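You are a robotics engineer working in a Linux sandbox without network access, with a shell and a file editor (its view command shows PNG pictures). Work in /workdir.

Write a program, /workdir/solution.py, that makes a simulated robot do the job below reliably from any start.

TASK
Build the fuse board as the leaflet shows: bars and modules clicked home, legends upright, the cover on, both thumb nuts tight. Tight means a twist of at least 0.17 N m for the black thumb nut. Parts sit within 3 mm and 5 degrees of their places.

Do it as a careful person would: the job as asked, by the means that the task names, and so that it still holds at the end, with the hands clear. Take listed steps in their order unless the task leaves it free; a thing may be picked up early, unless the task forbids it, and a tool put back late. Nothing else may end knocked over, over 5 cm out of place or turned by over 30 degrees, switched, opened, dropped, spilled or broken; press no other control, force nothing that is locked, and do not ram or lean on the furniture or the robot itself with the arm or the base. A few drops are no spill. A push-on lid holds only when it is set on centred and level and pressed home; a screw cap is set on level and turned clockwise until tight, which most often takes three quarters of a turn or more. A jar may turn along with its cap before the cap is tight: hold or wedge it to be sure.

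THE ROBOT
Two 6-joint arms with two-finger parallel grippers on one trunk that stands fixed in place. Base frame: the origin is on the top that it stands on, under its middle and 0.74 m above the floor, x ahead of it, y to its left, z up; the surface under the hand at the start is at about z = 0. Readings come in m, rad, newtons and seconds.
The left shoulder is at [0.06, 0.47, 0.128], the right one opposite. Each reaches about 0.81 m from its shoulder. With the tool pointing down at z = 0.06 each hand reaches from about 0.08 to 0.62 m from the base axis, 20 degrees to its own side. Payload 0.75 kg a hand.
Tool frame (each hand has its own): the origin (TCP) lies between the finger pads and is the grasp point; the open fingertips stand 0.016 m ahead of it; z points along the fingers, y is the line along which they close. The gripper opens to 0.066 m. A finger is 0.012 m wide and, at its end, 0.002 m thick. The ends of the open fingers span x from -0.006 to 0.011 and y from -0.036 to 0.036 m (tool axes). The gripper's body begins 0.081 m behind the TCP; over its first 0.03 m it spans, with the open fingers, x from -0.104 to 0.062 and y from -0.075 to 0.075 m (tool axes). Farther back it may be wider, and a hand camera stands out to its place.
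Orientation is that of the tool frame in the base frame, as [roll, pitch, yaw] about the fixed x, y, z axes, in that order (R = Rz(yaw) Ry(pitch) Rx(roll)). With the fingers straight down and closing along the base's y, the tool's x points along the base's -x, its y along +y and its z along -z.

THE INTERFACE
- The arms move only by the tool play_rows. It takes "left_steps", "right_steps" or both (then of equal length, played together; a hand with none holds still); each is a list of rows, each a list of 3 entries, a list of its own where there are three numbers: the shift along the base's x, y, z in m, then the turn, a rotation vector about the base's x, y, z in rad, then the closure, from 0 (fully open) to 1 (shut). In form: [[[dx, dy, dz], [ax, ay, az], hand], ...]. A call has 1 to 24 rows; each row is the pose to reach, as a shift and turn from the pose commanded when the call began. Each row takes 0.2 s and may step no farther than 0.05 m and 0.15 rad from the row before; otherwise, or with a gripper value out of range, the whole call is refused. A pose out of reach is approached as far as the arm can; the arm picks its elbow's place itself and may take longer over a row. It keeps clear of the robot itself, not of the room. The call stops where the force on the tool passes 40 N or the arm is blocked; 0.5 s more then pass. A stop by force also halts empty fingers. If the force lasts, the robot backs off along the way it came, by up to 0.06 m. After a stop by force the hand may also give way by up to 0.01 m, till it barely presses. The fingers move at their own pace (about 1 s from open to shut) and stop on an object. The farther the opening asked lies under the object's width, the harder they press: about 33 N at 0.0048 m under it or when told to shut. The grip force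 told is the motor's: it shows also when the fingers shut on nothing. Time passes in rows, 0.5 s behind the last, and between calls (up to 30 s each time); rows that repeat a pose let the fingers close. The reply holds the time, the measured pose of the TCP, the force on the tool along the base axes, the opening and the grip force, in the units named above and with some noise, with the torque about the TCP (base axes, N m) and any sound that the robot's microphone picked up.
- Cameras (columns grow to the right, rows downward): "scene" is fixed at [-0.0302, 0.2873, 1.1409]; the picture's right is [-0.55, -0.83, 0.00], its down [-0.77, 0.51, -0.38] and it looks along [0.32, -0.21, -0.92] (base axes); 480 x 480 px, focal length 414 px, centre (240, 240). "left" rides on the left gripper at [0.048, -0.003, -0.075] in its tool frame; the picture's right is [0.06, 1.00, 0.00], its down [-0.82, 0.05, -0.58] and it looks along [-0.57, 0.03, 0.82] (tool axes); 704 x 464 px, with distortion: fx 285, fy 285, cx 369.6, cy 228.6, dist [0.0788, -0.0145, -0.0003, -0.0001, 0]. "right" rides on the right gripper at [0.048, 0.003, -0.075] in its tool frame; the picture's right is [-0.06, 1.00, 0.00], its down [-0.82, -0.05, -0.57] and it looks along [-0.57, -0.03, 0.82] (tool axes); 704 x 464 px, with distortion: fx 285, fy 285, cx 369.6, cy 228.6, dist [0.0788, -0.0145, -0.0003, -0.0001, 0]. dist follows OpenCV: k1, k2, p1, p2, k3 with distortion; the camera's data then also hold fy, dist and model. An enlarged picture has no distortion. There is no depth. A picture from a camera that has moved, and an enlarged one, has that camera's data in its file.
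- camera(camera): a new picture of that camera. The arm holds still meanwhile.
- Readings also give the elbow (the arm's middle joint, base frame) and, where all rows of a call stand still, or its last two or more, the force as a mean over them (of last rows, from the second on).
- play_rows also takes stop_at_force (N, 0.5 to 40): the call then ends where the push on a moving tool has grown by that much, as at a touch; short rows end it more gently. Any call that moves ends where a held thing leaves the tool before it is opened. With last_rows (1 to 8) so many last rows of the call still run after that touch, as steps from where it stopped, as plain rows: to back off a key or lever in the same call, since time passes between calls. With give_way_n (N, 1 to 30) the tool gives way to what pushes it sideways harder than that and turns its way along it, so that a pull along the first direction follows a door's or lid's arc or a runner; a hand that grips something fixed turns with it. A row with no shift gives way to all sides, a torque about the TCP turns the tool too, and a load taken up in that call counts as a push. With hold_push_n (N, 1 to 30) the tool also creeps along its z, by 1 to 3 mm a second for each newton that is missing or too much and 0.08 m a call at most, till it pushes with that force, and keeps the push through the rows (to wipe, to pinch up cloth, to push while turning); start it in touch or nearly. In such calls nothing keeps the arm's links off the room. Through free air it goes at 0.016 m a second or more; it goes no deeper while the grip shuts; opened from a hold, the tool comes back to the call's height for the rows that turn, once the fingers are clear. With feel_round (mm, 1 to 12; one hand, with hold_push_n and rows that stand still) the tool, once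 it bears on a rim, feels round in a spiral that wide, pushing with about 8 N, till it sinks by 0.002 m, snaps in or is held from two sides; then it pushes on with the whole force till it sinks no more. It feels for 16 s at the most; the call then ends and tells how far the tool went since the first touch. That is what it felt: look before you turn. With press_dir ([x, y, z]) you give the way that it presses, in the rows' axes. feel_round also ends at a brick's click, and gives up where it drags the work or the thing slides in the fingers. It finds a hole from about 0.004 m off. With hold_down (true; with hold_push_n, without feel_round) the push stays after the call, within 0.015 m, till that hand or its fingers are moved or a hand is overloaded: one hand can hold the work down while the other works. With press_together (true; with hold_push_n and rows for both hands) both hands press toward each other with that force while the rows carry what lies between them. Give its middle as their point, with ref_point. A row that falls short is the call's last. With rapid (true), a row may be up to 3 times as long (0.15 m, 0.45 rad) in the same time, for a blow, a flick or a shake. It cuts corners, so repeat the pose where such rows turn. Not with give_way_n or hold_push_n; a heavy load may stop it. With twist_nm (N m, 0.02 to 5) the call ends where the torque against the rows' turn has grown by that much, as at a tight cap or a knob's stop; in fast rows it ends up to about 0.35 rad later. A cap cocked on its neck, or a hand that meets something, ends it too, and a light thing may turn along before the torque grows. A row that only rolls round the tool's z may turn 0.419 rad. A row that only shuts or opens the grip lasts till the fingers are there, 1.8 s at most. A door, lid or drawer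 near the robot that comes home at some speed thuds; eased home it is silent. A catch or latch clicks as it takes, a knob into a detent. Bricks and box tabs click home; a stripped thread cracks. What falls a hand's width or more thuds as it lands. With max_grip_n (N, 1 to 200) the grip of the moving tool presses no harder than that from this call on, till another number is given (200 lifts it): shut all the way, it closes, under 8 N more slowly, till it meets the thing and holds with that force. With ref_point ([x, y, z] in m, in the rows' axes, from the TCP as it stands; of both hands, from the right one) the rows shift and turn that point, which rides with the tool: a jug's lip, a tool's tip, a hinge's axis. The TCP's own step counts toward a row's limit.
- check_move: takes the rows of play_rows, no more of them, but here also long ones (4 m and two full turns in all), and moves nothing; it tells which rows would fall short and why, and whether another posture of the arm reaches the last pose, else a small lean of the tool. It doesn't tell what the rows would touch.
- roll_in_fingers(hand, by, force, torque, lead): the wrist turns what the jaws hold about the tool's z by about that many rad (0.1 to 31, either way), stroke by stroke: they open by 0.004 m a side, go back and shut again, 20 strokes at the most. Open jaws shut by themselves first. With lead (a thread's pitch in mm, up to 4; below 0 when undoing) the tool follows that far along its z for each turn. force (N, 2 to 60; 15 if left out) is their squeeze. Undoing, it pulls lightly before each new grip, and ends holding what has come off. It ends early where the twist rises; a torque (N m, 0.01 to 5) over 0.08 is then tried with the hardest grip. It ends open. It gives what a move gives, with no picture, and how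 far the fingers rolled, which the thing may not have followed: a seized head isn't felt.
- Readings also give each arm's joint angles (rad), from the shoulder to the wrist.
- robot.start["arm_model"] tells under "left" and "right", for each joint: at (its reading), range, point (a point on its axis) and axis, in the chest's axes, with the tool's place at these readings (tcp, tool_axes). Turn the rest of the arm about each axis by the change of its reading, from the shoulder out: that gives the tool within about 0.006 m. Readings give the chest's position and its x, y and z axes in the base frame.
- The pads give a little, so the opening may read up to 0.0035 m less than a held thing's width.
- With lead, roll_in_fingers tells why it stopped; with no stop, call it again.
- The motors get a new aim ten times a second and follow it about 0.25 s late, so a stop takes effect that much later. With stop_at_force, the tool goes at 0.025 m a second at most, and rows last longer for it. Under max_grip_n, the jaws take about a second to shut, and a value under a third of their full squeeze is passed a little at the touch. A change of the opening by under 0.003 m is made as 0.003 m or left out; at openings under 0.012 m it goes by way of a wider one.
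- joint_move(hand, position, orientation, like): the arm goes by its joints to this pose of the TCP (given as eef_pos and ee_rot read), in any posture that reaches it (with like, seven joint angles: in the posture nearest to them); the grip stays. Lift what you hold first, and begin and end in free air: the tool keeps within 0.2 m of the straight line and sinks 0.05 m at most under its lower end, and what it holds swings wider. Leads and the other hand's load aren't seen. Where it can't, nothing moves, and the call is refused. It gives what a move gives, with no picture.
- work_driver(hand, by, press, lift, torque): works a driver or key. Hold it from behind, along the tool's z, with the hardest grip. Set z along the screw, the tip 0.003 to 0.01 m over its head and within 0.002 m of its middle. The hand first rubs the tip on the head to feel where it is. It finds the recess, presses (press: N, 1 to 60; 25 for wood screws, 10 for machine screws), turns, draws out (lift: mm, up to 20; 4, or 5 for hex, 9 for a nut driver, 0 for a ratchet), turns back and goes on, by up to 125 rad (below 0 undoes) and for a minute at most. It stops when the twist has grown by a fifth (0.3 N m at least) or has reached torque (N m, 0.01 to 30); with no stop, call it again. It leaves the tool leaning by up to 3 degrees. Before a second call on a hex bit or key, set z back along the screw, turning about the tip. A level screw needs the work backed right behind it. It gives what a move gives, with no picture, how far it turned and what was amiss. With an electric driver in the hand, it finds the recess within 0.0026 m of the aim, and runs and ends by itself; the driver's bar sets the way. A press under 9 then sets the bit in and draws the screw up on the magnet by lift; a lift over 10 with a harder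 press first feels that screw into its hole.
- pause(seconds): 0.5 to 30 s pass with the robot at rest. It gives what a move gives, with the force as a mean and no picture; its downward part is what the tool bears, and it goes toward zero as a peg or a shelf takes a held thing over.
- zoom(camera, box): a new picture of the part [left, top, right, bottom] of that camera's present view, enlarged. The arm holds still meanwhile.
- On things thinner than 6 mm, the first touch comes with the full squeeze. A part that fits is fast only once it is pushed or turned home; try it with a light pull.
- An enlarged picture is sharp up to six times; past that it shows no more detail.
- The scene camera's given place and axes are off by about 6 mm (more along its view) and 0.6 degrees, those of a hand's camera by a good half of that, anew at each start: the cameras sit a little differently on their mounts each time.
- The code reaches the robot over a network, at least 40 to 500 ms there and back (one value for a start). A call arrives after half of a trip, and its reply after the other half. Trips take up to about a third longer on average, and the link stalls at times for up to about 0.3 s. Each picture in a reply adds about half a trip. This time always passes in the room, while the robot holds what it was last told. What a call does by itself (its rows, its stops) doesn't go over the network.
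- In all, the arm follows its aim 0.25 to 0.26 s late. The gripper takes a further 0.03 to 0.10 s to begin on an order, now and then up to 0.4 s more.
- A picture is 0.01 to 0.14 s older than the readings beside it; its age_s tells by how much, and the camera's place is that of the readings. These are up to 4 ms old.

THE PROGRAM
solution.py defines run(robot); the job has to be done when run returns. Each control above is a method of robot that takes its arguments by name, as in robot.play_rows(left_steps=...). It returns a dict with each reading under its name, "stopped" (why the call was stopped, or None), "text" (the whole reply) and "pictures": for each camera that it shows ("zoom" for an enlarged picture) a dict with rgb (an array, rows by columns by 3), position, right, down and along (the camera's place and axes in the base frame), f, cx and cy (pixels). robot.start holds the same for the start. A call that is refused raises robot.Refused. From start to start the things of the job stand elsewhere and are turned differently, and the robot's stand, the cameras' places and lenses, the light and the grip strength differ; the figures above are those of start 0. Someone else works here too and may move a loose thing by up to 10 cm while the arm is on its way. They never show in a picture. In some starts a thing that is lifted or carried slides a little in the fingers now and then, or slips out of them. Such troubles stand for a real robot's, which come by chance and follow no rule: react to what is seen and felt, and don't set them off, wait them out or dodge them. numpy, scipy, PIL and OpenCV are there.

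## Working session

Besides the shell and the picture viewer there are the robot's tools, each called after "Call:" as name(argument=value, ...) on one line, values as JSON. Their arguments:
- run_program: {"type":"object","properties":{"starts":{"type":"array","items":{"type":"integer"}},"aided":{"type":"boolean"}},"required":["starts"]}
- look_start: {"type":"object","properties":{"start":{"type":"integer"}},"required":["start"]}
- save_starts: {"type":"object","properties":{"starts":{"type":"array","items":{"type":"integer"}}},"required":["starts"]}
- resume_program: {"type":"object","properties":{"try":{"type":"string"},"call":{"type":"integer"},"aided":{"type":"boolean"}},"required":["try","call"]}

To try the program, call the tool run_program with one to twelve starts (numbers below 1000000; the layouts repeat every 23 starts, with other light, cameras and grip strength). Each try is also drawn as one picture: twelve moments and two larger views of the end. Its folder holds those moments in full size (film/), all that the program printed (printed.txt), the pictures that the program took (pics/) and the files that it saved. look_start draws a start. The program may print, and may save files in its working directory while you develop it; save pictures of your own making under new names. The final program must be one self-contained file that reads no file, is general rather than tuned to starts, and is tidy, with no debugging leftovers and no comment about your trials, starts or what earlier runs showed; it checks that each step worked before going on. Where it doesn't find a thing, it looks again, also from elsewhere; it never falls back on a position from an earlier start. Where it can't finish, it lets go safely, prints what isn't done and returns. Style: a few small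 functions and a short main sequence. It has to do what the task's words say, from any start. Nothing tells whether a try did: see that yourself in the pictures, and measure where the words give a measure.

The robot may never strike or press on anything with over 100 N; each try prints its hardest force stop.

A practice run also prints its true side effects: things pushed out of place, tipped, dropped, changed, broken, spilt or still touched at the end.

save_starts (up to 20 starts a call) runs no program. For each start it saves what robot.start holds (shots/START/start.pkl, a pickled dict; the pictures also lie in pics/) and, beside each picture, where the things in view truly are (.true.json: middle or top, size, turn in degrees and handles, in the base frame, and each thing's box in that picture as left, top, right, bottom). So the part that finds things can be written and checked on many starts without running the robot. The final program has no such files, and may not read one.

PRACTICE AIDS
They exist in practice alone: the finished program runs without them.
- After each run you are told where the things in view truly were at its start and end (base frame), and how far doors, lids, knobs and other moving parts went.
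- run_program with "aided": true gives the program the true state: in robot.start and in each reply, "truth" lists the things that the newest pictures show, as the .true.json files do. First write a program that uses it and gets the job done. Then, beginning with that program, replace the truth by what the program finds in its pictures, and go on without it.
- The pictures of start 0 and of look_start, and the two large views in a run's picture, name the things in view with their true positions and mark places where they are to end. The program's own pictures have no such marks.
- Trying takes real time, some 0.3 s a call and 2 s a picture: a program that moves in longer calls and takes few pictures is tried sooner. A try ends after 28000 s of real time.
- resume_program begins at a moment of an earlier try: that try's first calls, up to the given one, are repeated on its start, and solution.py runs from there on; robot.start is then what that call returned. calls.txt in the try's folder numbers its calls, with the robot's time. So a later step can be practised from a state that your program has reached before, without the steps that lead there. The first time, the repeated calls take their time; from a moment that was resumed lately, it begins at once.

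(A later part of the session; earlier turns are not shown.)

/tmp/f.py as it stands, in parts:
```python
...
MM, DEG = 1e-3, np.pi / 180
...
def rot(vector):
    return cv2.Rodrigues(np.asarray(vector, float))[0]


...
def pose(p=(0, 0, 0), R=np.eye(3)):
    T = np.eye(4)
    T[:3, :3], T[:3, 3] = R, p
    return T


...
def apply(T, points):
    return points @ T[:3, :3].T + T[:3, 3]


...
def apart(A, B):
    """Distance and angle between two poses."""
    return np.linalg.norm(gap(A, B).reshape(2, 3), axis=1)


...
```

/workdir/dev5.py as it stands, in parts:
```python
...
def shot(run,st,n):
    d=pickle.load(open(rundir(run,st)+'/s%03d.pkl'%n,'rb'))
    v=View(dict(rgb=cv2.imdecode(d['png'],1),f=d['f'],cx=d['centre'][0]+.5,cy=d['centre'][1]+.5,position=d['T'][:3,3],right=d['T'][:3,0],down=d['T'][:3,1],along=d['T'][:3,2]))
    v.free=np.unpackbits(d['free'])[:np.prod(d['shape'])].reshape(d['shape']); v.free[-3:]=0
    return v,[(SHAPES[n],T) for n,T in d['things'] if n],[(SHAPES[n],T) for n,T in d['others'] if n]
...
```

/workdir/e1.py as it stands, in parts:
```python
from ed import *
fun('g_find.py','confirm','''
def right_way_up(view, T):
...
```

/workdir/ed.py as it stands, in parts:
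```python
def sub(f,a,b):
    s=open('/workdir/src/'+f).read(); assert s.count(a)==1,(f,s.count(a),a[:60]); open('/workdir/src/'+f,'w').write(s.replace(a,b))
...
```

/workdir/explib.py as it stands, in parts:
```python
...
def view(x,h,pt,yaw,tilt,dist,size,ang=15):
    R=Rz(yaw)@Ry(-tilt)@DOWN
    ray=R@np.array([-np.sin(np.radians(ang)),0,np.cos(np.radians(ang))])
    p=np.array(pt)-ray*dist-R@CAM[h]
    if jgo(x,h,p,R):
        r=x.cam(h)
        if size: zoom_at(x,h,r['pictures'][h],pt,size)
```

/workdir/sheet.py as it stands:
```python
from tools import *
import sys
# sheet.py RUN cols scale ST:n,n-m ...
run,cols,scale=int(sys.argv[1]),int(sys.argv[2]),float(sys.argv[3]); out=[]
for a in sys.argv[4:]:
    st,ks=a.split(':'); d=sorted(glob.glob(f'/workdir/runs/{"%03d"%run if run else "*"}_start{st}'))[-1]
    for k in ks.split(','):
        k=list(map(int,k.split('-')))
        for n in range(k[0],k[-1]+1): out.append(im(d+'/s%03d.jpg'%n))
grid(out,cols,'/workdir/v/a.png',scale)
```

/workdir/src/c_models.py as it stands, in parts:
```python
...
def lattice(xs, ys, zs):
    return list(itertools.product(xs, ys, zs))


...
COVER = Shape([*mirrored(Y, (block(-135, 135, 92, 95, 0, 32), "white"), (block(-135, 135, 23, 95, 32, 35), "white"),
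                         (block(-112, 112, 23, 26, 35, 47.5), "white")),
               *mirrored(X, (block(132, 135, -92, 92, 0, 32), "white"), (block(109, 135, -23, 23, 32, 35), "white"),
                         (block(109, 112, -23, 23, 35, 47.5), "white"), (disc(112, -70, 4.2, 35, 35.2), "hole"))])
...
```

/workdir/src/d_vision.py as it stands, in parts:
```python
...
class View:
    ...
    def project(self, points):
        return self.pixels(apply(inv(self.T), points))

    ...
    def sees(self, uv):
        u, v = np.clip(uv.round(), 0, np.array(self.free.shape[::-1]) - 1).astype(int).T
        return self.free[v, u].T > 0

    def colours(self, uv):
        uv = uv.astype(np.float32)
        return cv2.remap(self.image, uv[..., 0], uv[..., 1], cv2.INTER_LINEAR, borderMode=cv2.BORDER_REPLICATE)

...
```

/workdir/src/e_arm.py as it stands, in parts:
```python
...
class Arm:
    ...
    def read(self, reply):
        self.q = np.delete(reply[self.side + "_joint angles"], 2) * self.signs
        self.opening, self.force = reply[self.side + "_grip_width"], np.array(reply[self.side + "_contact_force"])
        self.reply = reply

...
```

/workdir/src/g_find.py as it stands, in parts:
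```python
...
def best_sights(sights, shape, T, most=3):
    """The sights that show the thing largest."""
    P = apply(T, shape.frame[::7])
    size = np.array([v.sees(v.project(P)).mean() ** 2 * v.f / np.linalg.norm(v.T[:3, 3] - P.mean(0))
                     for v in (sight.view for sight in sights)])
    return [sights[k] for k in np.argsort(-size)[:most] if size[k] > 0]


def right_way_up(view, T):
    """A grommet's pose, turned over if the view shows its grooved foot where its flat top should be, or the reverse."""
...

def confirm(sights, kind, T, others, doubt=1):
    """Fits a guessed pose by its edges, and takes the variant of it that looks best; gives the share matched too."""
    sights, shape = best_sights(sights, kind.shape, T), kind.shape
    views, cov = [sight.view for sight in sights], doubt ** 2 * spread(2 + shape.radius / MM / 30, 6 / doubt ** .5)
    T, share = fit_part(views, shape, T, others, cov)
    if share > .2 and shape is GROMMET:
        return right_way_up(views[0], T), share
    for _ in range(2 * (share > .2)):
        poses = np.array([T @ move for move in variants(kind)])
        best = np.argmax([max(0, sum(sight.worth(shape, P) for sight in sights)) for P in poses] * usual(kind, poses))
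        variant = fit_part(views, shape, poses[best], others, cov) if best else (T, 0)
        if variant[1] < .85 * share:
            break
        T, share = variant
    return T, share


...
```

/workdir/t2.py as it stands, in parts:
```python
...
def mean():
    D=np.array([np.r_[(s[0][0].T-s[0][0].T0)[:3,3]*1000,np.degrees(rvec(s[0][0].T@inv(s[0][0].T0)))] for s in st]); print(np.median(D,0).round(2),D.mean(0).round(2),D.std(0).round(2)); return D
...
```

View /workdir/v/a.png

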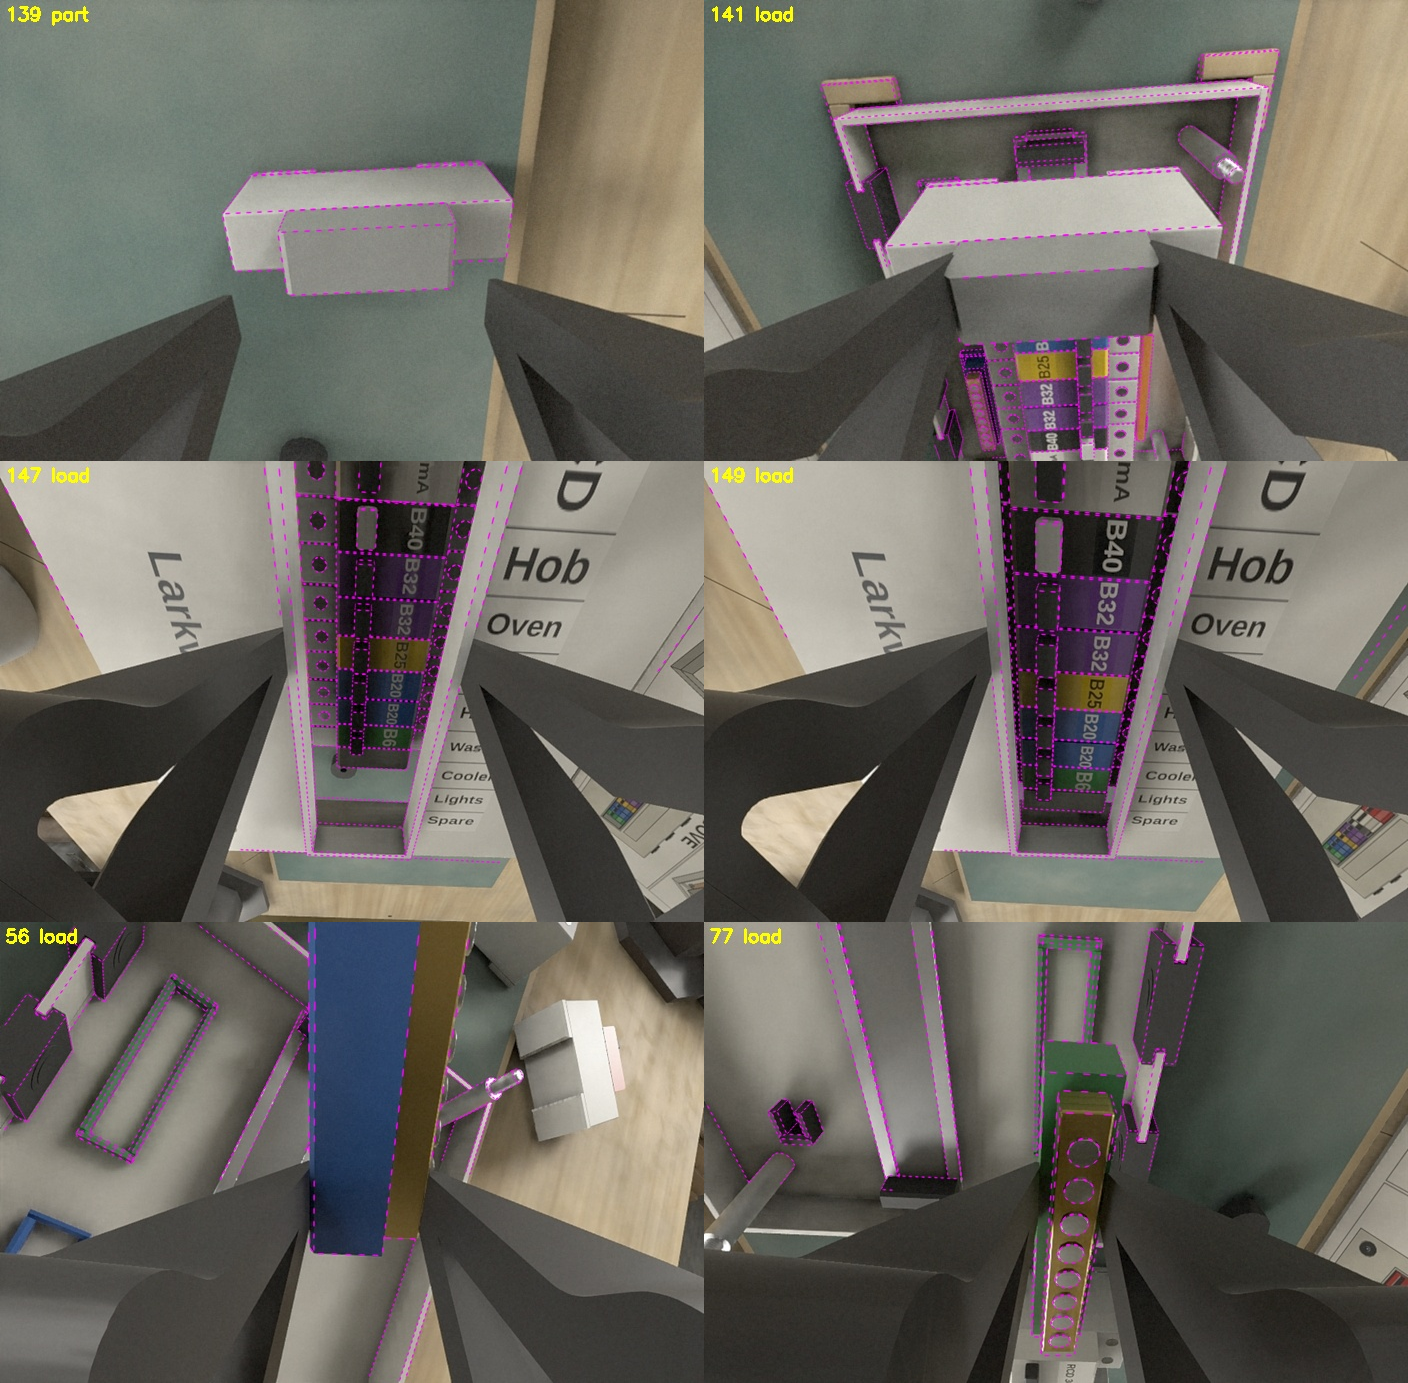

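```bash
cd /workdir && for s in 47 52; do echo "== $s"; sed -n '/===== 17/,/===== 18/p' runs/023_start$s/log.txt | cut -c1-140 | head -24; done; grep -c "SETBACK the cover" runs/02[123]_start*/log.txt | grep -v ":0"
```

```text
== 47
  979 c479 ===== 17 cover 1873
  979 c479 pick cover left 0.00 [0.00 0.00 42.5] [0.00 0.00 -1.0] 0.07
  987 c481 cal left 0.43 [0.08 1.4 -0.13 0.20 0.26 -0.05]
  987 c481 #145 part cover 0.51 0.94 [1.3 1.9 -0.13 0.25 0.65 179.9]
  987 c481 SETBACK the cover lies otherwise than it seemed
  990 c483 pick cover left 0.00 [0.00 0.00 42.5] [0.00 0.00 -1.0] 0.07
  997 c485 #146 part cover 0.51 0.94 [-0.94 -3.0 -0.06 -0.20 0.77 -179.8]
  997 c485 SETBACK the cover lies otherwise than it seemed
 1000 c487 pick cover left 0.00 [0.00 0.00 42.5] [0.00 0.00 -1.0] 0.07
 1007 c489 cal left 0.43 [0.45 0.62 0.96 0.15 0.10 -0.08]
 1007 c489 #147 part cover 0.51 0.95 [0.72 3.0 0.40 -0.29 0.17 -0.16]
 1011 c491 cal left 0.45 [0.46 0.26 -0.20 0.13 0.09 -0.05]
 1011 c491 #148 part cover 0.44 0.93 [0.29 0.18 0.05 -0.31 0.33 -0.17]
 1013 c492 at grasp [-0.52 0.98 -0.06 0.02 0.01 0.29]
 1015 c493 width 52.2 52.0
 1020 c495 cal left 0.38 [0.39 -0.38 -1.6 0.03 -0.09 -0.11]
 1020 c495 #149 load cover 0.44 [-0.02 0.71 -2.2 -1.1 -0.02 -0.02]
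 1020 c495 #150 load cover 0.44 [-0.06 0.71 -2.2 -1.1 -0.01 -0.03]
 1022 c496 cal left 0.29 [0.61 0.19 -0.19 -0.12 -0.17 -0.02]
 1022 c496 #151 load cover 0.38 [-0.48 -0.45 1.7 1.4 -0.46 0.23]
 1022 c496 #152 load cover 0.38 [-1.0 -0.44 1.7 1.4 -0.41 0.22]
 1023 c497 above [-0.51 0.70 -2.0 0.43 0.16 -0.13]
 1025 c498 peck [1.4 0.98 -13.9] [-0.74 1.2 -13.9 0.48 0.19 -0.10] [0.30 -1.0 -2.1]
 1028 c500 force [2.5 -4.4 4.2]
== 52
  912 c479 ===== 17 cover 1773
  912 c479 pick cover left 0.00 [0.00 0.00 42.5] [0.00 0.00 -1.0] 0.07
  920 c481 cal left 0.49 [-1.3 0.08 -0.10 0.04 -0.05 -0.08]
  920 c481 #131 part cover 0.54 0.95 [0.16 2.4 1.8 0.46 0.86 -0.21]
  924 c483 cal left 0.49 [0.03 0.26 0.11 0.02 -0.03 -0.12]
  924 c483 #132 part cover 0.48 0.94 [-0.46 0.83 1.1 -1.3 0.97 -180.0]
  924 c483 SETBACK the cover lies otherwise than it seemed
  926 c485 pick cover left 0.00 [0.00 0.00 42.5] [0.00 0.00 -1.0] 0.07
  934 c487 #133 part cover 0.52 0.95 [-1.7 -3.1 0.75 -1.2 1.00 -180.0]
  934 c487 SETBACK the cover lies otherwise than it seemed
  936 c489 pick cover left 0.00 [0.00 0.00 42.5] [0.00 0.00 -1.0] 0.07
  943 c491 cal left 0.53 [-0.90 -0.22 0.16 -0.01 -0.05 -0.09]
  943 c491 #134 part cover 0.50 0.96 [1.4 2.6 -0.44 -0.23 0.35 -0.20]
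  946 c493 cal left 0.52 [0.11 0.01 0.07 -0.02 -0.01 -0.10]
  946 c493 #135 part cover 0.44 0.94 [0.89 1.7 0.24 -0.46 0.68 -0.25]
  949 c494 at grasp [0.69 -0.85 0.11 0.03 -0.45 -0.27]
  950 c495 width 52.2 52.0
  957 c497 cal left 0.44 [-1.4 -1.2 0.65 -0.18 0.09 -0.16]
  957 c497 #136 load cover 0.44 [-0.89 0.68 -2.7 -0.93 -0.12 -0.65]
  957 c497 #137 load cover 0.44 [-0.99 0.69 -2.7 -0.94 -0.09 -0.65]
  959 c498 cal left 0.30 [0.04 -0.28 -0.02 -0.14 0.17 -0.15]
  959 c498 #138 load cover 0.41 [-4.4 0.04 1.8 1.6 0.32 0.03]
  959 c498 #139 load cover 0.41 [-5.2 0.07 1.9 1.6 0.48 -0.01]
  960 c499 above [1.2 0.08 -7.7 0.58 0.22 0.25]
runs/021_start35/log.txt:3
runs/021_start39/log.txt:7
runs/023_start47/log.txt:2
runs/023_start52/log.txt:2
```

```bash
cd /workdir && echo 46; sed -n '/===== 5 /,/===== 6/p' runs/023_start46/log.txt | grep -v "force\|above" | cut -c1-150; echo 55; sed -n '/===== 6 /,/===== 7/p' runs/023_start55/log.txt | grep -v "force\|above" | cut -c1-150
```

```text
46
  430 c153 ===== 5 green earth bar 689
  430 c153 pick green earth bar right 20.0 [-28.0 0.00 15.0] [0.34 0.00 -0.94] 0.03
  440 c155 #55 part green earth bar 0.53 0.60 [0.43 -1.3 2.1 -0.45 -0.21 0.33]
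  444 c157 #56 part green earth bar 0.50 0.63 [-0.24 -0.86 1.2 -0.36 -0.19 0.08]
  447 c158 at grasp [0.16 -0.94 0.64 -0.09 -0.08 -0.01]
  449 c159 width 12.9 14.0
  453 c161 cal right 0.55 [-0.37 0.51 -0.20 0.01 0.05 0.06]
  453 c161 #57 load green earth bar 0.46 [2.0 0.11 0.05 -0.31 0.91 -0.13]
  456 c162 cal right 0.47 [0.48 0.48 -0.10 -0.10 0.31 -0.06]
  456 c162 #58 load green earth bar 0.47 [0.07 0.02 -0.28 -0.06 -0.22 0.08]
  460 c164 peck [0.80 0.91 2.0] [0.87 0.79 2.0 0.41 -0.26 0.06] [-1.5 -4.0 11.4]
  464 c166 pushed 16 [1.4 0.52 2.6 0.45 -0.24 0.21] False
  467 c168 pushed 24 [1.7 0.43 2.4 0.58 -0.01 -0.03] False
  472 c171 pushed 31 [1.0 0.39 2.6 0.42 -0.03 0.01] False
  477 c174 pushed 37 [1.0 0.89 3.0 0.53 -0.04 0.06] False
  478 c175 cal right 0.48 [-0.63 -1.7 0.46 -0.26 -0.02 -0.18]
  478 c175 #59 load green earth bar 0.42 [-0.25 0.04 -0.46 -0.20 -0.40 0.20]
  478 c175 #60 load green earth bar 0.42 [-0.24 0.04 -0.41 -0.21 -0.27 0.20]
  482 c177 peck [1.6 0.60 2.4] [0.52 -1.6 2.4 -0.17 -0.00 0.12] [-3.0 -7.1 12.1]
  486 c179 pushed 16 [0.96 -1.5 2.8 0.29 -0.02 0.18] False
  490 c181 pushed 24 [1.4 -1.2 2.9 0.37 -0.06 0.04] False
  495 c184 pushed 31 [1.2 -1.0 3.6 0.51 -0.07 -0.04] False
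  500 c187 pushed 40 [0.75 -1.7 2.6 0.41 0.07 -0.21] False
  501 c188 cal right 0.47 [-0.02 -0.24 1.2 -0.07 -0.08 -0.05]
  501 c188 #61 load green earth bar 0.45 [-0.21 0.07 -0.78 -0.14 -0.24 -0.05]
  501 c188 #62 load green earth bar 0.45 [-0.20 0.08 -0.81 -0.16 -0.24 -0.04]
  504 c190 peck [0.88 1.2 5.1] [1.1 0.85 5.1 0.50 -0.10 -0.21] [-1.3 -4.6 10.9]
  508 c192 pushed 16 [1.4 0.46 4.8 0.62 -0.09 -0.08] False
  513 c195 pushed 24 [0.64 1.5 4.7 0.76 -0.04 -0.22] False
  518 c198 pushed 31 [1.3 1.6 5.3 0.80 -0.24 -0.21] False
  523 c201 pushed 44 [1.3 0.73 4.2 0.77 -0.05 -0.29] False
  524 c202 cal right 0.48 [-1.0 -0.11 -0.39 -0.09 0.13 -0.09]
  524 c202 #63 load green earth bar 0.46 [-0.89 0.09 -1.2 -0.31 -1.9 0.29]
  528 c204 peck [1.3 0.67 5.5] [0.57 1.3 5.5 0.21 -0.04 0.15] [-4.0 -7.3 15.7]
  532 c206 pushed 16 [-0.24 1.2 3.1 0.43 0.06 -0.09] False
  536 c208 pushed 24 [0.15 1.4 3.7 0.59 -0.10 -0.14] False
  540 c211 pushed 31 [0.41 1.7 3.3 0.59 -0.14 -0.04] False
  545 c214 pushed 48 [0.44 1.7 3.3 0.59 -0.10 -0.14] False
  545 c214 SETBACK the green earth bar does not click home
  551 c217 set down [132.0 -20.0 0.00] 18.2
  554 c218 cal right 0.61 [-1.3 0.34 1.7 0.07 0.35 -0.15]
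  554 c218 #64 load green earth bar 0.48 [-1.2 -0.11 -1.1 0.17 -2.5 -0.08]
  558 c220 down [0.53 1.0 3.3 0.49 0.17 -0.55]
  562 c223 pick green earth bar right 0.00 [-12.0 0.00 13.0] [0.00 0.00 -1.0] 0.03
  564 c224 cal right 0.63 [-0.11 0.27 0.55 0.06 0.35 -0.24]
  564 c224 #65 part green earth bar 0.59 0.54 [1.2 2.8 2.0 0.09 0.22 -0.73]
  564 c224 #66 part green earth bar 0.59 0.54 [1.2 2.8 2.0 0.10 0.23 -0.73]
  569 c226 cal right 0.63 [-0.63 0.21 1.5 0.07 0.25 -0.15]
  569 c226 #67 part green earth bar 0.57 0.52 [-0.67 0.19 2.1 0.16 0.54 0.03]
  569 c226 #68 part green earth bar 0.56 0.52 [-0.68 0.20 2.1 0.17 0.54 0.03]
  572 c227 at grasp [-0.49 0.10 -0.01 -0.12 0.16 0.17]
  574 c228 width 12.9 14.0
  579 c230 cal right 0.51 [-0.89 -0.85 -0.30 -0.10 -0.08 -0.28]
  579 c230 #69 load green earth bar 0.47 [0.57 -0.02 -2.9 -0.33 -0.53 0.40]
  582 c231 cal right 0.48 [-0.09 -1.1 -1.0 -0.11 -0.01 -0.14]
  582 c231 #70 load green earth bar 0.46 [0.06 -0.09 -0.09 0.32 0.05 -0.06]
  585 c233 peck [0.18 0.35 1.1] [-0.31 -0.17 1.1 -0.20 0.04 0.05] [-2.4 -2.7 6.1]
  589 c235 pushed 16 [0.18 -0.24 1.2 0.18 -0.02 0.02] False
  593 c237 pushed 24 [0.60 -0.05 2.0 0.28 -0.17 -0.08] False
  596 c238 REPLY play_rows None snap 
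  597 c239 pushed 31 [0.31 -0.45 -0.23 0.19 -0.10 -0.08] True
  601 c242 ===== 6 busbar 1090
55
  502 c191 ===== 6 busbar 924
  513 c194 => busbar [375.1 -399.9 7.2] [0.00 0.01 1.00] 0.37 1598.9 0.84
  513 c194 #70 search
  513 c194 shove busbar right [-30.6 -25.7 0.00] 34.4
  523 c195 #71 part busbar 0.50 0.91 [0.02 -0.16 1.6 0.43 0.62 0.21]
  532 c199 shoved [2.0 0.43 0.86 -0.02 -0.17 0.00] [-4.3 1.0 1.3]
  547 c205 => busbar [371.7 -411.5 5.1] [0.00 -0.11 0.99] 0.25 1261.8 0.75
  547 c205 #74 search
  547 c205 pick busbar right 6.2 [20.0 0.00 14.0] [0.00 0.00 -1.0] 0.02
  554 c206 #75 part busbar 0.27 0.71 [1.7 2.4 3.4 4.6 -0.76 0.14]
  554 c206 #76 part busbar 0.28 0.72 [1.7 1.3 2.7 1.7 -1.9 0.11]
  559 c208 #77 part busbar 0.27 0.55 [-18.4 -0.09 -2.3 -0.45 1.9 0.30]
  559 c208 #78 part busbar 0.27 0.56 [-18.4 -0.10 -2.6 -0.50 1.9 0.31]
  563 c209 at grasp [0.22 0.40 0.19 0.04 0.03 0.27]
  564 c210 width 4.9 6.0
  571 c212 cal right 0.51 [0.75 -1.1 -0.19 -0.04 0.06 -0.28]
  571 c212 #79 load busbar 0.53 [-0.63 -0.55 -1.8 0.87 2.4 0.42]
  574 c213 cal right 0.49 [-0.16 -0.38 -0.40 -0.03 -0.05 -0.18]
  574 c213 #80 load busbar 0.43 [-0.48 0.30 -1.1 -0.67 -3.7 -0.30]
  574 c213 #81 load busbar 0.43 [-0.46 0.41 -1.1 -0.80 -3.8 -0.37]
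  579 c215 peck [1.8 1.1 -7.6] [0.84 1.7 -7.6 0.64 -0.08 0.19] [0.00 1.0 8.9]
  584 c218 pushed 10 [0.23 1.2 4.6 0.16 -0.38 0.13]
  588 c220 pushed 20 [0.28 1.3 4.4 0.21 -0.40 0.13]
  593 c223 cal right 0.46 [0.01 -0.45 0.53 0.14 -0.02 -0.02]
  593 c223 #82 part busbar 0.34 0.88 [0.80 19.1 8.3 4.0 -0.46 0.27]
  593 c223 #83 part busbar 0.35 0.89 [0.78 19.1 8.3 4.0 -0.32 0.29]
  593 c223 left [0.71 18.3 8.3]
  607 c226 cal right 0.37 [0.58 -0.79 -1.8 -0.31 0.16 -0.12]
  607 c226 #84 part busbar 0.37 0.87 [0.07 0.31 -0.81 0.54 -0.21 -0.01]
  607 c226 #85 part busbar 0.37 0.87 [0.07 0.31 -0.81 0.54 -0.22 -0.02]
  607 c226 left [0.73 18.5 7.6]
  607 c226 SETBACK the busbar is not home
  612 c228 pick busbar left 4.6 [0.00 0.00 14.0] [0.00 0.00 -1.0] 0.02
  627 c232 cal left 0.52 [-0.08 -1.1 -0.43 -0.25 0.09 -0.20]
  627 c232 #86 part busbar 0.22 0.90 [0.84 -0.18 -0.34 0.12 -1.6 0.08]
  627 c232 #87 part busbar 0.22 0.90 [0.84 -0.18 -0.36 0.11 -1.6 0.04]
  632 c234 cal left 0.51 [-0.35 -0.51 -0.14 0.04 0.09 -0.09]
  632 c234 #88 part busbar 0.27 0.80 [-1.3 0.53 2.5 0.01 2.5 0.02]
  632 c234 #89 part busbar 0.34 0.89 [0.25 0.74 2.7 0.68 -1.1 -0.20]
  636 c235 at grasp [-0.63 0.12 0.68 0.16 0.24 -0.18]
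  637 c236 width 4.9 6.0
  641 c238 cal left 0.54 [0.49 -0.34 -1.3 0.02 0.20 -0.05]
  641 c238 #90 load busbar 0.51 [-0.48 0.22 -2.7 -0.49 -1.6 -0.13]
  644 c239 cal left 0.49 [-0.68 0.17 0.43 0.00 -0.01 -0.03]
  644 c239 #91 load busbar 0.47 [-0.03 -0.16 0.62 0.46 -0.38 0.17]
  649 c241 peck [0.39 0.16 -10.9] [0.13 0.39 -10.9 -0.09 -0.17 -0.02] [-0.50 1.6 5.2]
  654 c244 pushed 10 [0.63 0.59 0.09 0.13 0.04 0.03]
  658 c247 cal left 0.56 [-0.33 -0.66 -0.27 -0.01 0.09 -0.14]
  658 c247 #92 part busbar 0.37 0.92 [0.53 -0.58 0.82 0.51 -0.25 0.08]
  658 c247 #93 part busbar 0.38 0.92 [0.53 -0.57 0.83 0.50 -0.25 0.08]
  658 c247 left [0.48 -0.67 0.86]
  658 c247 left [0.48 -0.67 0.86]
  658 c247 ===== 7 red main switch 1168
```

```bash
cd /workdir && cat dev5.py && cat t76.py | head -40 && python sheet.py 23 3 .7 47:145-147 52:131-133
```

```text
from tools import *
import time,sys,os
for f in sorted(glob.glob('/workdir/src/[a-y]_*.py')): exec(compile(open(f).read(),f,'exec'))
np.set_printoptions(linewidth=200,suppress=True,precision=2)
U=np.repeat([MM,DEG],3); KN={k.name:k for k in KINDS}
SHAPES = dict(box=BOX, mat=MAT, table=TABLE, leaflet=LEAFLET, **{k.name: k.shape for k in KINDS})
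def LOG(*a): pass
FOUND=SHOW=CALL=LOG
class Fake:
    class Refused(Exception): pass
    def __init__(s): s.start=start(0)
def rundir(run,st): return sorted(glob.glob(f'/workdir/runs/{"%03d"%run if run else "*"}_start{st}'))[-1]
def bench_of(parts,box=None):
    b=Bench(Fake()); b.box=pose([.305,.045,.009],rot(-Z*np.pi/2)) if box is None else box
    b.parts=[Part(KN[n],levelled(KN[n].shape,T)) for n,T in parts]
    for a in b.arms: a.q=a.solve(pose([.28, .92 * a.shoulder[1, 3], .3], rot(Y * np.pi)))
    return b
def shot(run,st,n):
    d=pickle.load(open(rundir(run,st)+'/s%03d.pkl'%n,'rb'))
    v=View(dict(rgb=cv2.imdecode(d['png'],1),f=d['f'],cx=d['centre'][0]+.5,cy=d['centre'][1]+.5,position=d['T'][:3,3],right=d['T'][:3,0],down=d['T'][:3,1],along=d['T'][:3,2]))
    v.free=np.unpackbits(d['free'])[:np.prod(d['shape'])].reshape(d['shape']); v.free[-3:]=0
    return v,[(SHAPES[n],T) for n,T in d['things'] if n],[(SHAPES[n],T) for n,T in d['others'] if n]
def draw(v,things,others=[],scale=1,g=.7,crop=None,col=(255,0,255),a=None):
    if a is None: a=cv2.resize(gam(v.rgb,g),None,fx=scale,fy=scale,interpolation=cv2.INTER_CUBIC)
    if things:
        P,uv,n,L,c,*_=outline(v,things,others,9999); t=np.c_[n[:,1],-n[:,0]]*np.minimum(L,30)[:,None]*.25
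        for p,q in zip(uv-t,uv+t): cv2.line(a,tuple(np.int32(((p+.5)*scale-.5)*16)),tuple(np.int32(((q+.5)*scale-.5)*16)),col,1,cv2.LINE_AA,4)
    if crop is not None: a=a[max(0,int(crop[1]*scale)):int(crop[3]*scale),max(0,int(crop[0]*scale)):int(crop[2]*scale)]
    return np.ascontiguousarray(a)
def closeup(v,shape,T,others=[],size=300,over=True,g=.6,pad=1.15):
    c=v.project(apply(T,shape.middle)); r=pad*shape.radius*v.f/np.linalg.norm(v.T[:3,3]-apply(T,shape.middle)); s=size/2/r
    A=np.array([[s,0,size/2-s*c[0]],[0,s,size/2-s*c[1]]]); a=cv2.warpAffine(gam(v.rgb,g),A,(size,size),flags=cv2.INTER_CUBIC)
    if over:
        P,uv,n,L,*_=outline(v,[(shape,T)],others,9999); t=np.c_[n[:,1],-n[:,0]]*np.minimum(L,30)[:,None]*.2
        for p,q in zip(uv-t,uv+t): cv2.line(a,tuple(np.int32((p*s+A[:,2])*16)),tuple(np.int32((q*s+A[:,2])*16)),(255,0,255),1,cv2.LINE_AA,4)
    return a
def plot(x,y,w=260,h=200,yr=None,title=''):
    a=np.full((h,w,3),255,np.uint8); x=np.array(x,float); y=np.array(y,float).reshape(len(x),-1)
    y0,y1=yr or (y.min()-1e-6,y.max()+1e-6); fx=lambda x:(x-x.min())/(np.ptp(x)+1e-9)*(w-10)+5; fy=lambda y:h-5-(y-y0)/(y1-y0)*(h-10)
    for g in np.arange(np.ceil(y0/5)*5,y1,5): cv2.line(a,(0,int(fy(g))),(w,int(fy(g))),(120,120,120) if g==0 else (220,220,220),1)
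    for k,c in zip(range(y.shape[1]),[(0,0,200),(200,0,0),(0,150,0),(200,120,0)]):
        P=np.c_[fx(x),fy(y[:,k])]; cv2.polylines(a,[np.int32(P*16)],False,c,1,cv2.LINE_AA,4)
    cv2.putText(a,title,(3,12),0,.4,(0,0,0),1); cv2.rectangle(a,(0,0),(w-1,h-1),(0,0,0)); return a
def layout(st):
    fs=sorted(glob.glob(f'/workdir/runs/*_start{st}/state.pkl'))
    if fs and int(fs[-1].split('/')[-2][:3])>=12:
        d=pickle.load(open(fs[-1],'rb')); b=bench_of(d['parts'],d['box'])
        for a,(e,m,q) in zip(b.arms,d['arms']): a.error,a.mount=e,m
        return b
    return bench_of(pickle.load(open(f'/workdir/v/found{st}.pkl','rb')))
def topview(things,s=500,xr=(.08,.6),yr=(-.48,.6)):
    xy=np.mgrid[xr[1]:xr[0]:-1/s,yr[1]:yr[0]:-1/s].transpose(1,2,0); eye=np.array([.35,0,60])
    rays=np.c_[xy.reshape(-1,2),np.zeros(xy[...,0].size)]-eye; rays/=np.linalg.norm(rays,axis=1,keepdims=True)
    far,paint,_=cast(eye,rays,things); rgb=np.exp(TINTS@np.linalg.inv(TO_TINT))[paint]*215
    h=(eye[2]+far*rays[:,2]).clip(0,1).reshape(xy.shape[:2]); e=np.hypot(*np.gradient(h))>.0008
    a=rgb.reshape(*xy.shape[:2],3).clip(0,255); a[e]*=.6
    return a.astype(np.uint8)
def full_layout(st):
    b=layout(st); b.parts=[p for p in b.parts if not (p.kind.name=='grey blank' and p.T[1,3]>0)]
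    B=b.box
    for n,T in (('green earth bar',pose([.48,-.021,.009],rot(-Z*np.pi/2))),('blue neutral bar',pose([.48,.105,.009],rot(-Z*np.pi/2)))):
        if not any(p.kind.name==n for p in b.parts): b.parts.append(Part(KN[n],T))
    for p in b.parts:
        p.T=shifted(p.T,-Z*clearance([(p.kind.shape,p.T)],b.floors()))
    return b
from dev5 import *
import dev5
def FOUND(name,T,share,gain,right): print('  ',name,T[:3,3]/MM,round(np.arctan2(T[1,0],T[0,0])/DEG),T[2,:3],round(share,2),round(gain*1e6),round(right,2))
dev5.FOUND=FOUND
def case(run,st,ns,name):
    S=[shot(run,st,n) for n in ns]; views=[s[0] for s in S]; things=S[0][1]+S[0][2]
    k=KN[name]
    return views,things,k
if __name__=='__main__':
    views,things,k=case(22,32,(48,49,50),'blue neutral bar')
    sights=[Sight(v,things) for v in views]
    for s in sights: s.hide_floor()
    T=pose([.426,.08,.009],rot(Z*-98*DEG)); T,share=fit_part(views,k.shape,T,things,spread(4,4)); print(T[:3,3],share)
    print(likeness(sights,k,T[None],2000),[likeness([s],k,T[None],2000) for s in sights])
    out=[]
    for s in sights:
        far,paint,_=cast(s.view.T[:3,3],s.rays,[(k.shape,T)]); m=s.free&(far<s.far)
        sh=s.size[::-1]
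        image=cv2.resize(s.view.image[:2*s.size[1]],s.size,interpolation=cv2.INTER_AREA); t=np.log(image.reshape(-1,3)-6)@TO_TINT; w=s.white(t.astype(np.float32),s.paint); t=t-w; shade=s.shade(t,s.paint)
        for p in np.unique(paint[m]): c=m&(paint==p); print(list(COLOURS)[p],c.sum(),np.median(t[c],0),TINTS[p],'shade',np.median(shade[c]).round(2),'match',s.match[c,p].mean().round(2),'expl',s.explained[c].mean().round(2),np.median(image.reshape(-1,3)[c],0)-14)
        out.append(closeup(s.view,k.shape,T,things,over=False))
    grid(out,3,'v/a.png')
    discover(views,things,[k])
```

View /workdir/v/a.png

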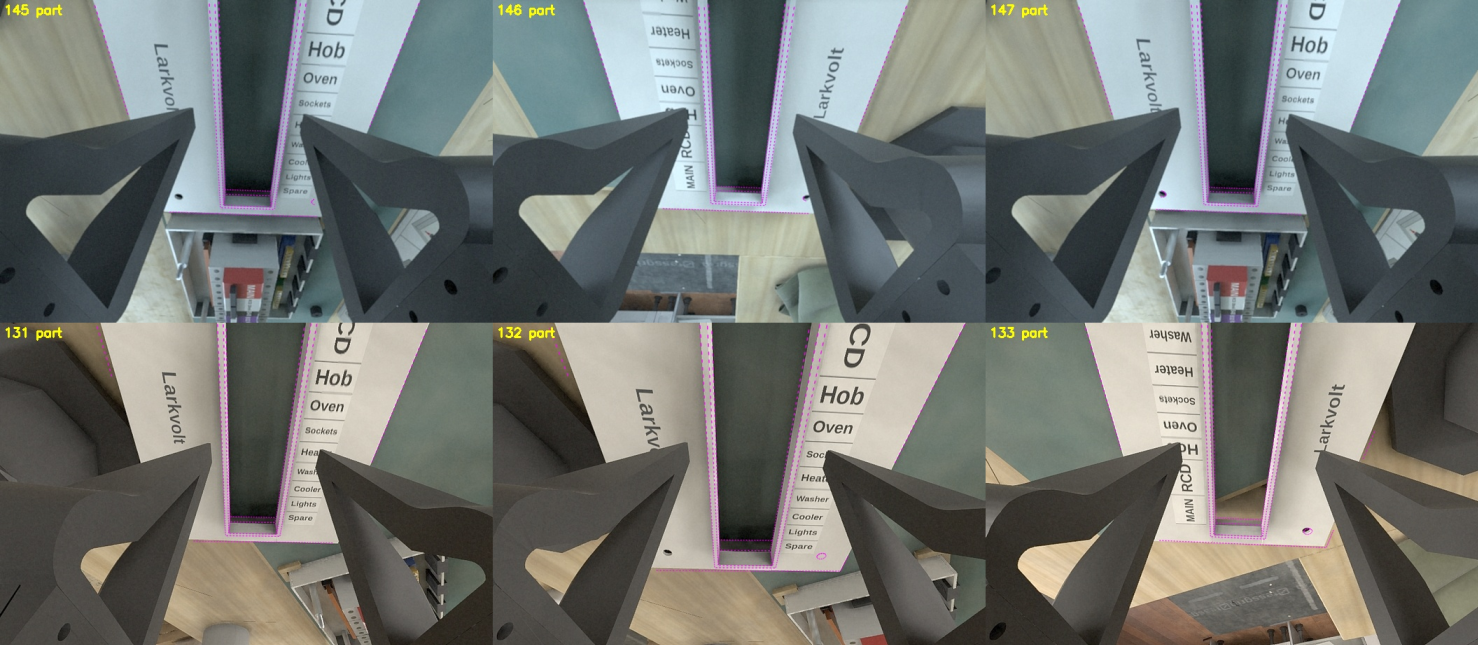

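```bash
cd /workdir && cat > t83.py <<'EOF'
from dev5 import *
import re
def dark(view,T):
    out=[]
    for x in (-112,112):
        uv=view.project(apply(T,np.array(lattice(range(x-6,x+7),range(-76,-63),[35]))*MM))
        seen=view.sees(uv)
        if seen.mean()>.6:
            s=np.log(view.colours(uv[None])[0].mean(-1)[seen]); out.append(np.percentile(s,70)-np.percentile(s,5))
        else: out.append(np.nan)
    return out
flip=pose(R=rot(Z*np.pi))
R=[];W=[]
for d in sorted(glob.glob('runs/02[123]_start*')):
    run,st=int(d[5:8]),int(d.split('start')[1]); log=open(d+'/log.txt').read()
    ns=[int(n) for n in re.findall(r'#(\d+) part cover',log.split('===== 17')[-1].split('load cover')[0])]
    if not ns or '===== 17' not in log: continue
    good=shot(run,st,ns[-1])[1][0][1]
    srch=[int(n) for n in re.findall(r'#(\d+) search',log)][:1]
    row=[]
    for n in list(range(srch[0]-11,srch[0]+1))+ns:
        v,th,ot=shot(run,st,n); T=[T for s,T in th if s is COVER]
        if not T: continue
        T=T[0]; wrong=apart(T,good)[1]>2
        if wrong: T=T@flip
        a,b=dark(v,T),dark(v,T@flip)
        R+=[(x,n in ns,run,st,n) for x in a if x==x]; W+=[(x,n in ns,run,st,n) for x in b if x==x]
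        if wrong: row.append(n)
    print(run,st,'wrong in',row)
for close in (False,True):
    r=np.array([x[0] for x in R if x[1]==close]); w=np.array([x[0] for x in W if x[1]==close])
    print(close,len(r),np.percentile(r,[0,2,10,50,100]),len(w),np.percentile(w,[0,50,90,98,100]))
print([(round(x[0],2),)+x[2:] for x in sorted(R)[:10]]); print([(round(x[0],2),)+x[2:] for x in sorted(W)[-10:]])
EOF
OMP_NUM_THREADS=1 python t83.py
```

```text
21 30 wrong in []
21 31 wrong in []
21 32 wrong in []
21 33 wrong in []
21 35 wrong in []
21 36 wrong in []
21 37 wrong in []
21 38 wrong in []
21 39 wrong in [7, 8, 9, 10, 11, 12, 13, 14, 15, 16, 17, 18, 157, 185, 191, 192]
21 40 wrong in []
21 41 wrong in []
22 32 wrong in []
22 33 wrong in []
22 43 wrong in []
22 44 wrong in []
22 49 wrong in []
22 51 wrong in []
22 57 wrong in []
22 58 wrong in []
23 46 wrong in []
23 47 wrong in [145]
23 48 wrong in []
23 50 wrong in []
23 52 wrong in [132]
23 53 wrong in []
23 54 wrong in []
23 55 wrong in []
23 65 wrong in []
23 68 wrong in []
False 139 [0.01 0.01 1.48 2.33 2.74] 193 [0.   0.01 0.02 0.14 1.93]
True 64 [0.   0.01 0.01 1.57 2.13] 72 [0.   0.02 0.23 1.29 1.49]
[(np.float32(0.0), 21, 39, 216), (np.float32(0.0), 21, 39, 215), (np.float32(0.01), 21, 39, 16), (np.float32(0.01), 21, 39, 169), (np.float32(0.01), 21, 39, 194), (np.float32(0.01), 21, 39, 168), (np.float32(0.01), 21, 39, 199), (np.float32(0.01), 21, 39, 198), (np.float32(0.01), 21, 39, 163), (np.float32(0.01), 21, 39, 193)]
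[(np.float32(0.66), 21, 39, 17), (np.float32(0.71), 21, 39, 194), (np.float32(0.94), 21, 32, 345), (np.float32(1.0), 21, 32, 349), (np.float32(1.04), 21, 32, 350), (np.float32(1.46), 21, 39, 191), (np.float32(1.48), 21, 39, 16), (np.float32(1.49), 21, 39, 192), (np.float32(1.91), 21, 39, 18), (np.float32(1.93), 21, 39, 17)]
```

```bash
cd /workdir && grep "cover" runs/021_start39/log.txt | grep -v "load cover" | cut -c1-120 | head -50; python sheet.py 21 3 .7 39:16,17,191,194 32:345,349
```

```text
    6 c4 => cover [736.0 94.7 0.66] [-0.03 -0.06 1.00] 0.29 17726.9 0.92
   33 c10 => cover [753.5 95.6 0.69] [0.01 -0.03 1.00] 0.20 16989.6 0.94
   85 c27 => cover [297.2 466.2 10.5] [-0.01 0.02 1.00] 0.48 7388.4 0.59
 1110 c516 ===== 17 cover 2692
 1110 c516 pick cover left 0.00 [0.00 0.00 42.5] [0.00 0.00 -1.0] 0.07
 1118 c518 #157 part cover 0.47 0.89 [-6.5 24.5 -3.0 0.79 0.28 -0.18]
 1122 c520 #158 part cover 0.28 0.00 [6.5 -65.0 45.4 174.1 44.7 0.09]
 1122 c520 #159 part cover 0.28 0.00 [6.5 -65.2 45.4 174.1 44.7 0.11]
 1122 c520 SETBACK the cover is not where it was
 1136 c525 => cover [296.8 466.3 6.9] [0.01 -0.00 1.00] 0.53 17384.9 0.77
 1136 c525 pick cover left 0.00 [0.00 0.00 42.5] [0.00 0.00 -1.0] 0.07
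 1144 c526 #163 part cover 0.24 0.08 [-7.2 11.0 44.1 -171.6 -46.5 2.0]
 1144 c526 #164 part cover 0.29 0.07 [-1.1 17.6 41.0 -173.1 -43.8 -0.77]
 1144 c526 SETBACK the cover is not where it was
 1158 c531 => cover [297.2 467.0 6.6] [0.01 -0.01 1.00] 0.50 14970.2 0.73
 1158 c531 pick cover left 0.00 [0.00 0.00 42.5] [0.00 0.00 -1.0] 0.07
 1164 c532 #168 part cover 0.24 0.02 [-7.8 11.4 43.9 -171.6 -46.8 2.0]
 1164 c532 #169 part cover 0.26 0.02 [-4.9 35.7 26.7 -173.6 -45.6 0.56]
 1164 c532 SETBACK the cover is not where it was
 1214 c551 => cover [298.6 465.4 9.1] [-0.00 0.01 1.00] 0.53 8062.1 0.62
 1214 c551 pick cover left 0.00 [15.0 0.00 42.5] [0.00 0.00 -1.0] 0.07
 1223 c552 #185 part cover 0.47 0.91 [-8.7 25.1 -2.0 0.46 0.35 -0.35]
 1228 c554 #186 part cover 0.29 0.00 [7.2 -64.5 45.2 174.2 44.4 0.26]
 1228 c554 #187 part cover 0.29 0.00 [7.2 -64.4 45.3 174.1 44.3 0.27]
 1228 c554 SETBACK the cover is not where it was
 1241 c559 => cover [295.8 464.6 6.3] [0.01 0.01 1.00] 0.41 7586.6 0.60
 1241 c559 pick cover left 0.00 [0.00 0.00 42.5] [0.00 0.00 -1.0] 0.07
 1254 c561 #191 part cover 0.51 0.55 [2.9 1.3 1.3 -0.21 0.13 0.22]
 1254 c561 #192 part cover 0.52 0.55 [2.9 1.5 1.3 -0.35 0.25 0.09]
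 1258 c563 #193 part cover 0.36 0.01 [-11.3 30.5 38.6 -174.0 -46.1 -0.01]
 1258 c563 #194 part cover 0.35 0.01 [5.1 18.1 24.4 173.3 44.4 -0.99]
 1258 c563 SETBACK the cover is not where it was
 1270 c568 => cover [298.8 465.8 8.1] [-0.00 0.00 1.00] 0.49 13411.4 0.71
 1270 c568 pick cover left 0.00 [0.00 0.00 42.5] [0.00 0.00 -1.0] 0.07
 1281 c570 #198 part cover 0.25 0.01 [-8.0 10.1 43.4 -171.5 -46.7 2.0]
 1281 c570 #199 part cover 0.24 0.01 [-8.0 10.3 43.3 -171.6 -46.6 2.0]
 1281 c570 SETBACK the cover is not where it was
 1332 c589 => cover [299.3 465.2 8.8] [-0.00 -0.00 1.00] 0.51 13220.5 0.73
 1332 c589 pick cover left 0.00 [15.0 0.00 42.5] [0.00 0.00 -1.0] 0.07
 1341 c590 #215 part cover 0.26 0.02 [-8.5 11.7 42.6 -171.4 -46.9 2.5]
 1341 c590 #216 part cover 0.26 0.02 [-8.4 11.2 42.7 -171.1 -46.9 2.6]
 1341 c590 SETBACK the cover is not where it was
 1341 c590 FAILED the cover is not where it was
 1357 c596 => cover [298.1 466.0 8.6] [0.03 -0.00 1.00] 0.38 5950.5 0.54
```

View /workdir/v/a.png

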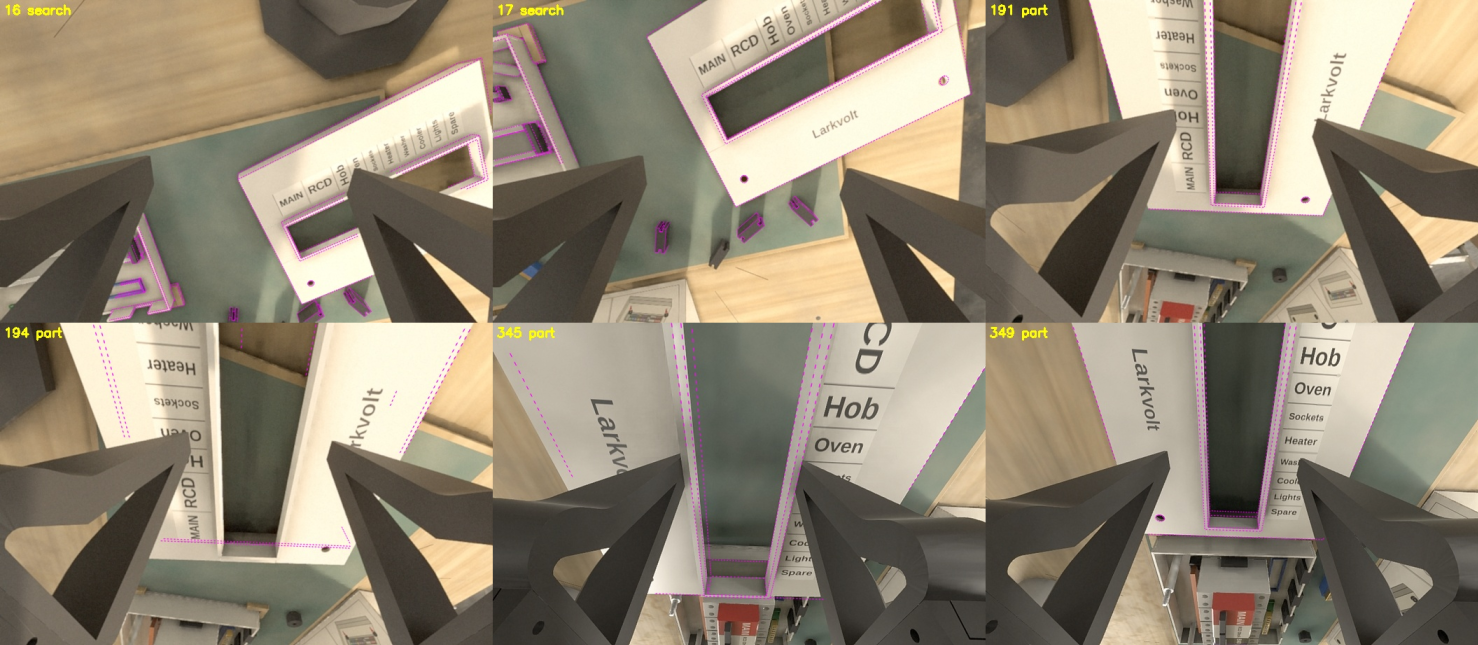

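```bash
cd /workdir && cp -r src src_023 && cat > e4.py <<'EOF'
from ed import *
sub('g_find.py', '''def confirm(sights, kind, T, others, doubt=1):''', '''def right_way_round(views, T):
    """The cover's pose, turned round if the views show a hole more clearly where it would then have one."""
    def clearest(T):
        contrasts = [0]
        for view, x in itertools.product(views, (-112, 112)):
            patch = view.project(apply(T, np.array(lattice(range(x - 9, x + 10), range(-79, -60), [35])) * MM))
            shades = np.log(view.colours(patch.reshape(19, 19, 2)).mean(-1))
            rim = min(shades[[0, -1]].min(), shades[:, [0, -1]].min())
            contrasts.append((rim - shades.min()) * (view.sees(patch).mean() > .5))
        return max(contrasts)

    turned = T @ pose(R=rot(Z * np.pi))
    return turned if clearest(turned) > clearest(T) + .3 else T


def confirm(sights, kind, T, others, doubt=1):''')
sub('g_find.py', '''        return right_way_up(views[0], T), share
''', '''        return right_way_up(views[0], T), share
    if shape is COVER:
        return right_way_round(views, T), share
''')
EOF
python e4.py && cat > t84.py <<'EOF'
from dev5 import *
import re
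flip=pose(R=rot(Z*np.pi)); tally={}
for d in sorted(glob.glob('runs/02[123]_start*')):
    run,st=int(d[5:8]),int(d.split('start')[1]); log=open(d+'/log.txt').read()
    if (run,st)==(21,39) or '===== 17' not in log: continue
    ns=[int(n) for n in re.findall(r'#(\d+) part cover',log.split('===== 17')[-1].split('load cover')[0])]
    if not ns: continue
    good=shot(run,st,ns[-1])[1][0][1]
    s=int(re.findall(r'#(\d+) search',log)[0]); row=''
    for group in [list(range(s-11,s+1))]+[[n] for n in ns]:
        S=[shot(run,st,n) for n in group]; T=[T for s_,T in S[0][1] if s_ is COVER]
        if not T: continue
        T=T[0]; T=T@flip if apart(T,good)[1]>2 else T
        class K: pass
        sights=[]
        for v,*_ in S: k=K(); k.view=v; sights.append(k)
        views=[k.view for k in best_sights(sights,COVER,T)]
        keeps=apart(right_way_round(views,T),T)[1]<1; mends=apart(right_way_round(views,T@flip),T)[1]<1
        r='+' if keeps and mends else '.' if keeps else 'X'; row+=r; key=(len(group)>1,r); tally[key]=tally.get(key,0)+1
    print(run,st,row,end=' | ')
print(); print(tally)
EOF
OMP_NUM_THREADS=1 python t84.py; cat t47.py
```

```text
21 30 +.+ | 21 31 +.++ | 21 32 +.+..+++++++++++ | 21 33 +++ | 21 35 +.+ | 21 36 +.+ | 21 37 +.+ | 21 38 +.+ | 21 40 +.+.+ | 21 41 +.+ | 22 32 +.+ | 22 33 +++ | 22 43 +.+ | 22 44 +.+ | 22 49 +.+ | 22 51 +.+ | 22 57 +.++ | 22 58 +.+ | 23 46 +.+ | 23 47 ++.++ | 23 48 +.+ | 23 50 +.+ | 23 52 +.++++ | 23 53 +.+ | 23 54 +++ | 23 55 +.+ | 23 65 +.+ | 23 68 +.+ | 
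{(True, '+'): 28, (False, '.'): 28, (False, '+'): 50}
# detector on stored surveys
from dev5 import *
import dev5
def survey_views(run,st):
    out=[]
    for f in sorted(glob.glob(rundir(run,st)+'/s0[0-2]?.pkl')):
        if pickle.load(open(f,'rb'))['tag']=='search': out.append(shot(run,st,int(f[-7:-4])))
        if len(out)==12: break
    return [o[0] for o in out],out[0][1][0][1]
for a in sys.argv[1:]:
    run,st=map(int,a.split(':')); t0=time.time()
    views,box=survey_views(run,st); b=bench_of([],box)
    Q=[]; dev5.FOUND=lambda name,T,share,gain,right: name.startswith('=>') and Q.append(('%.2f %s %.2f %.2f'%(share*right,name[3:9],share,right)))
    found=search(b,views)
    missing=[k.name for k in KINDS for _ in range(len(k.seats)-sum(p.kind is k for p in b.parts))]
    old=[(n,T) for n,T in pickle.load(open(rundir(run,st)+'/state.pkl','rb'))['parts']]
    new=[(p.kind.name,str((p.T[:3,3]*1000).round())+str(p.T[2,:3].round(1))) for p in found if not any(n==p.kind.name and np.linalg.norm(apply(T,p.kind.shape.middle)-apply(p.T,p.kind.shape.middle))<.008 for n,T in old)]
    print(a,len(views),'missing',missing,'new',new,sorted(Q)[:2],'%.0fs'%(time.time()-t0),flush=True)
```

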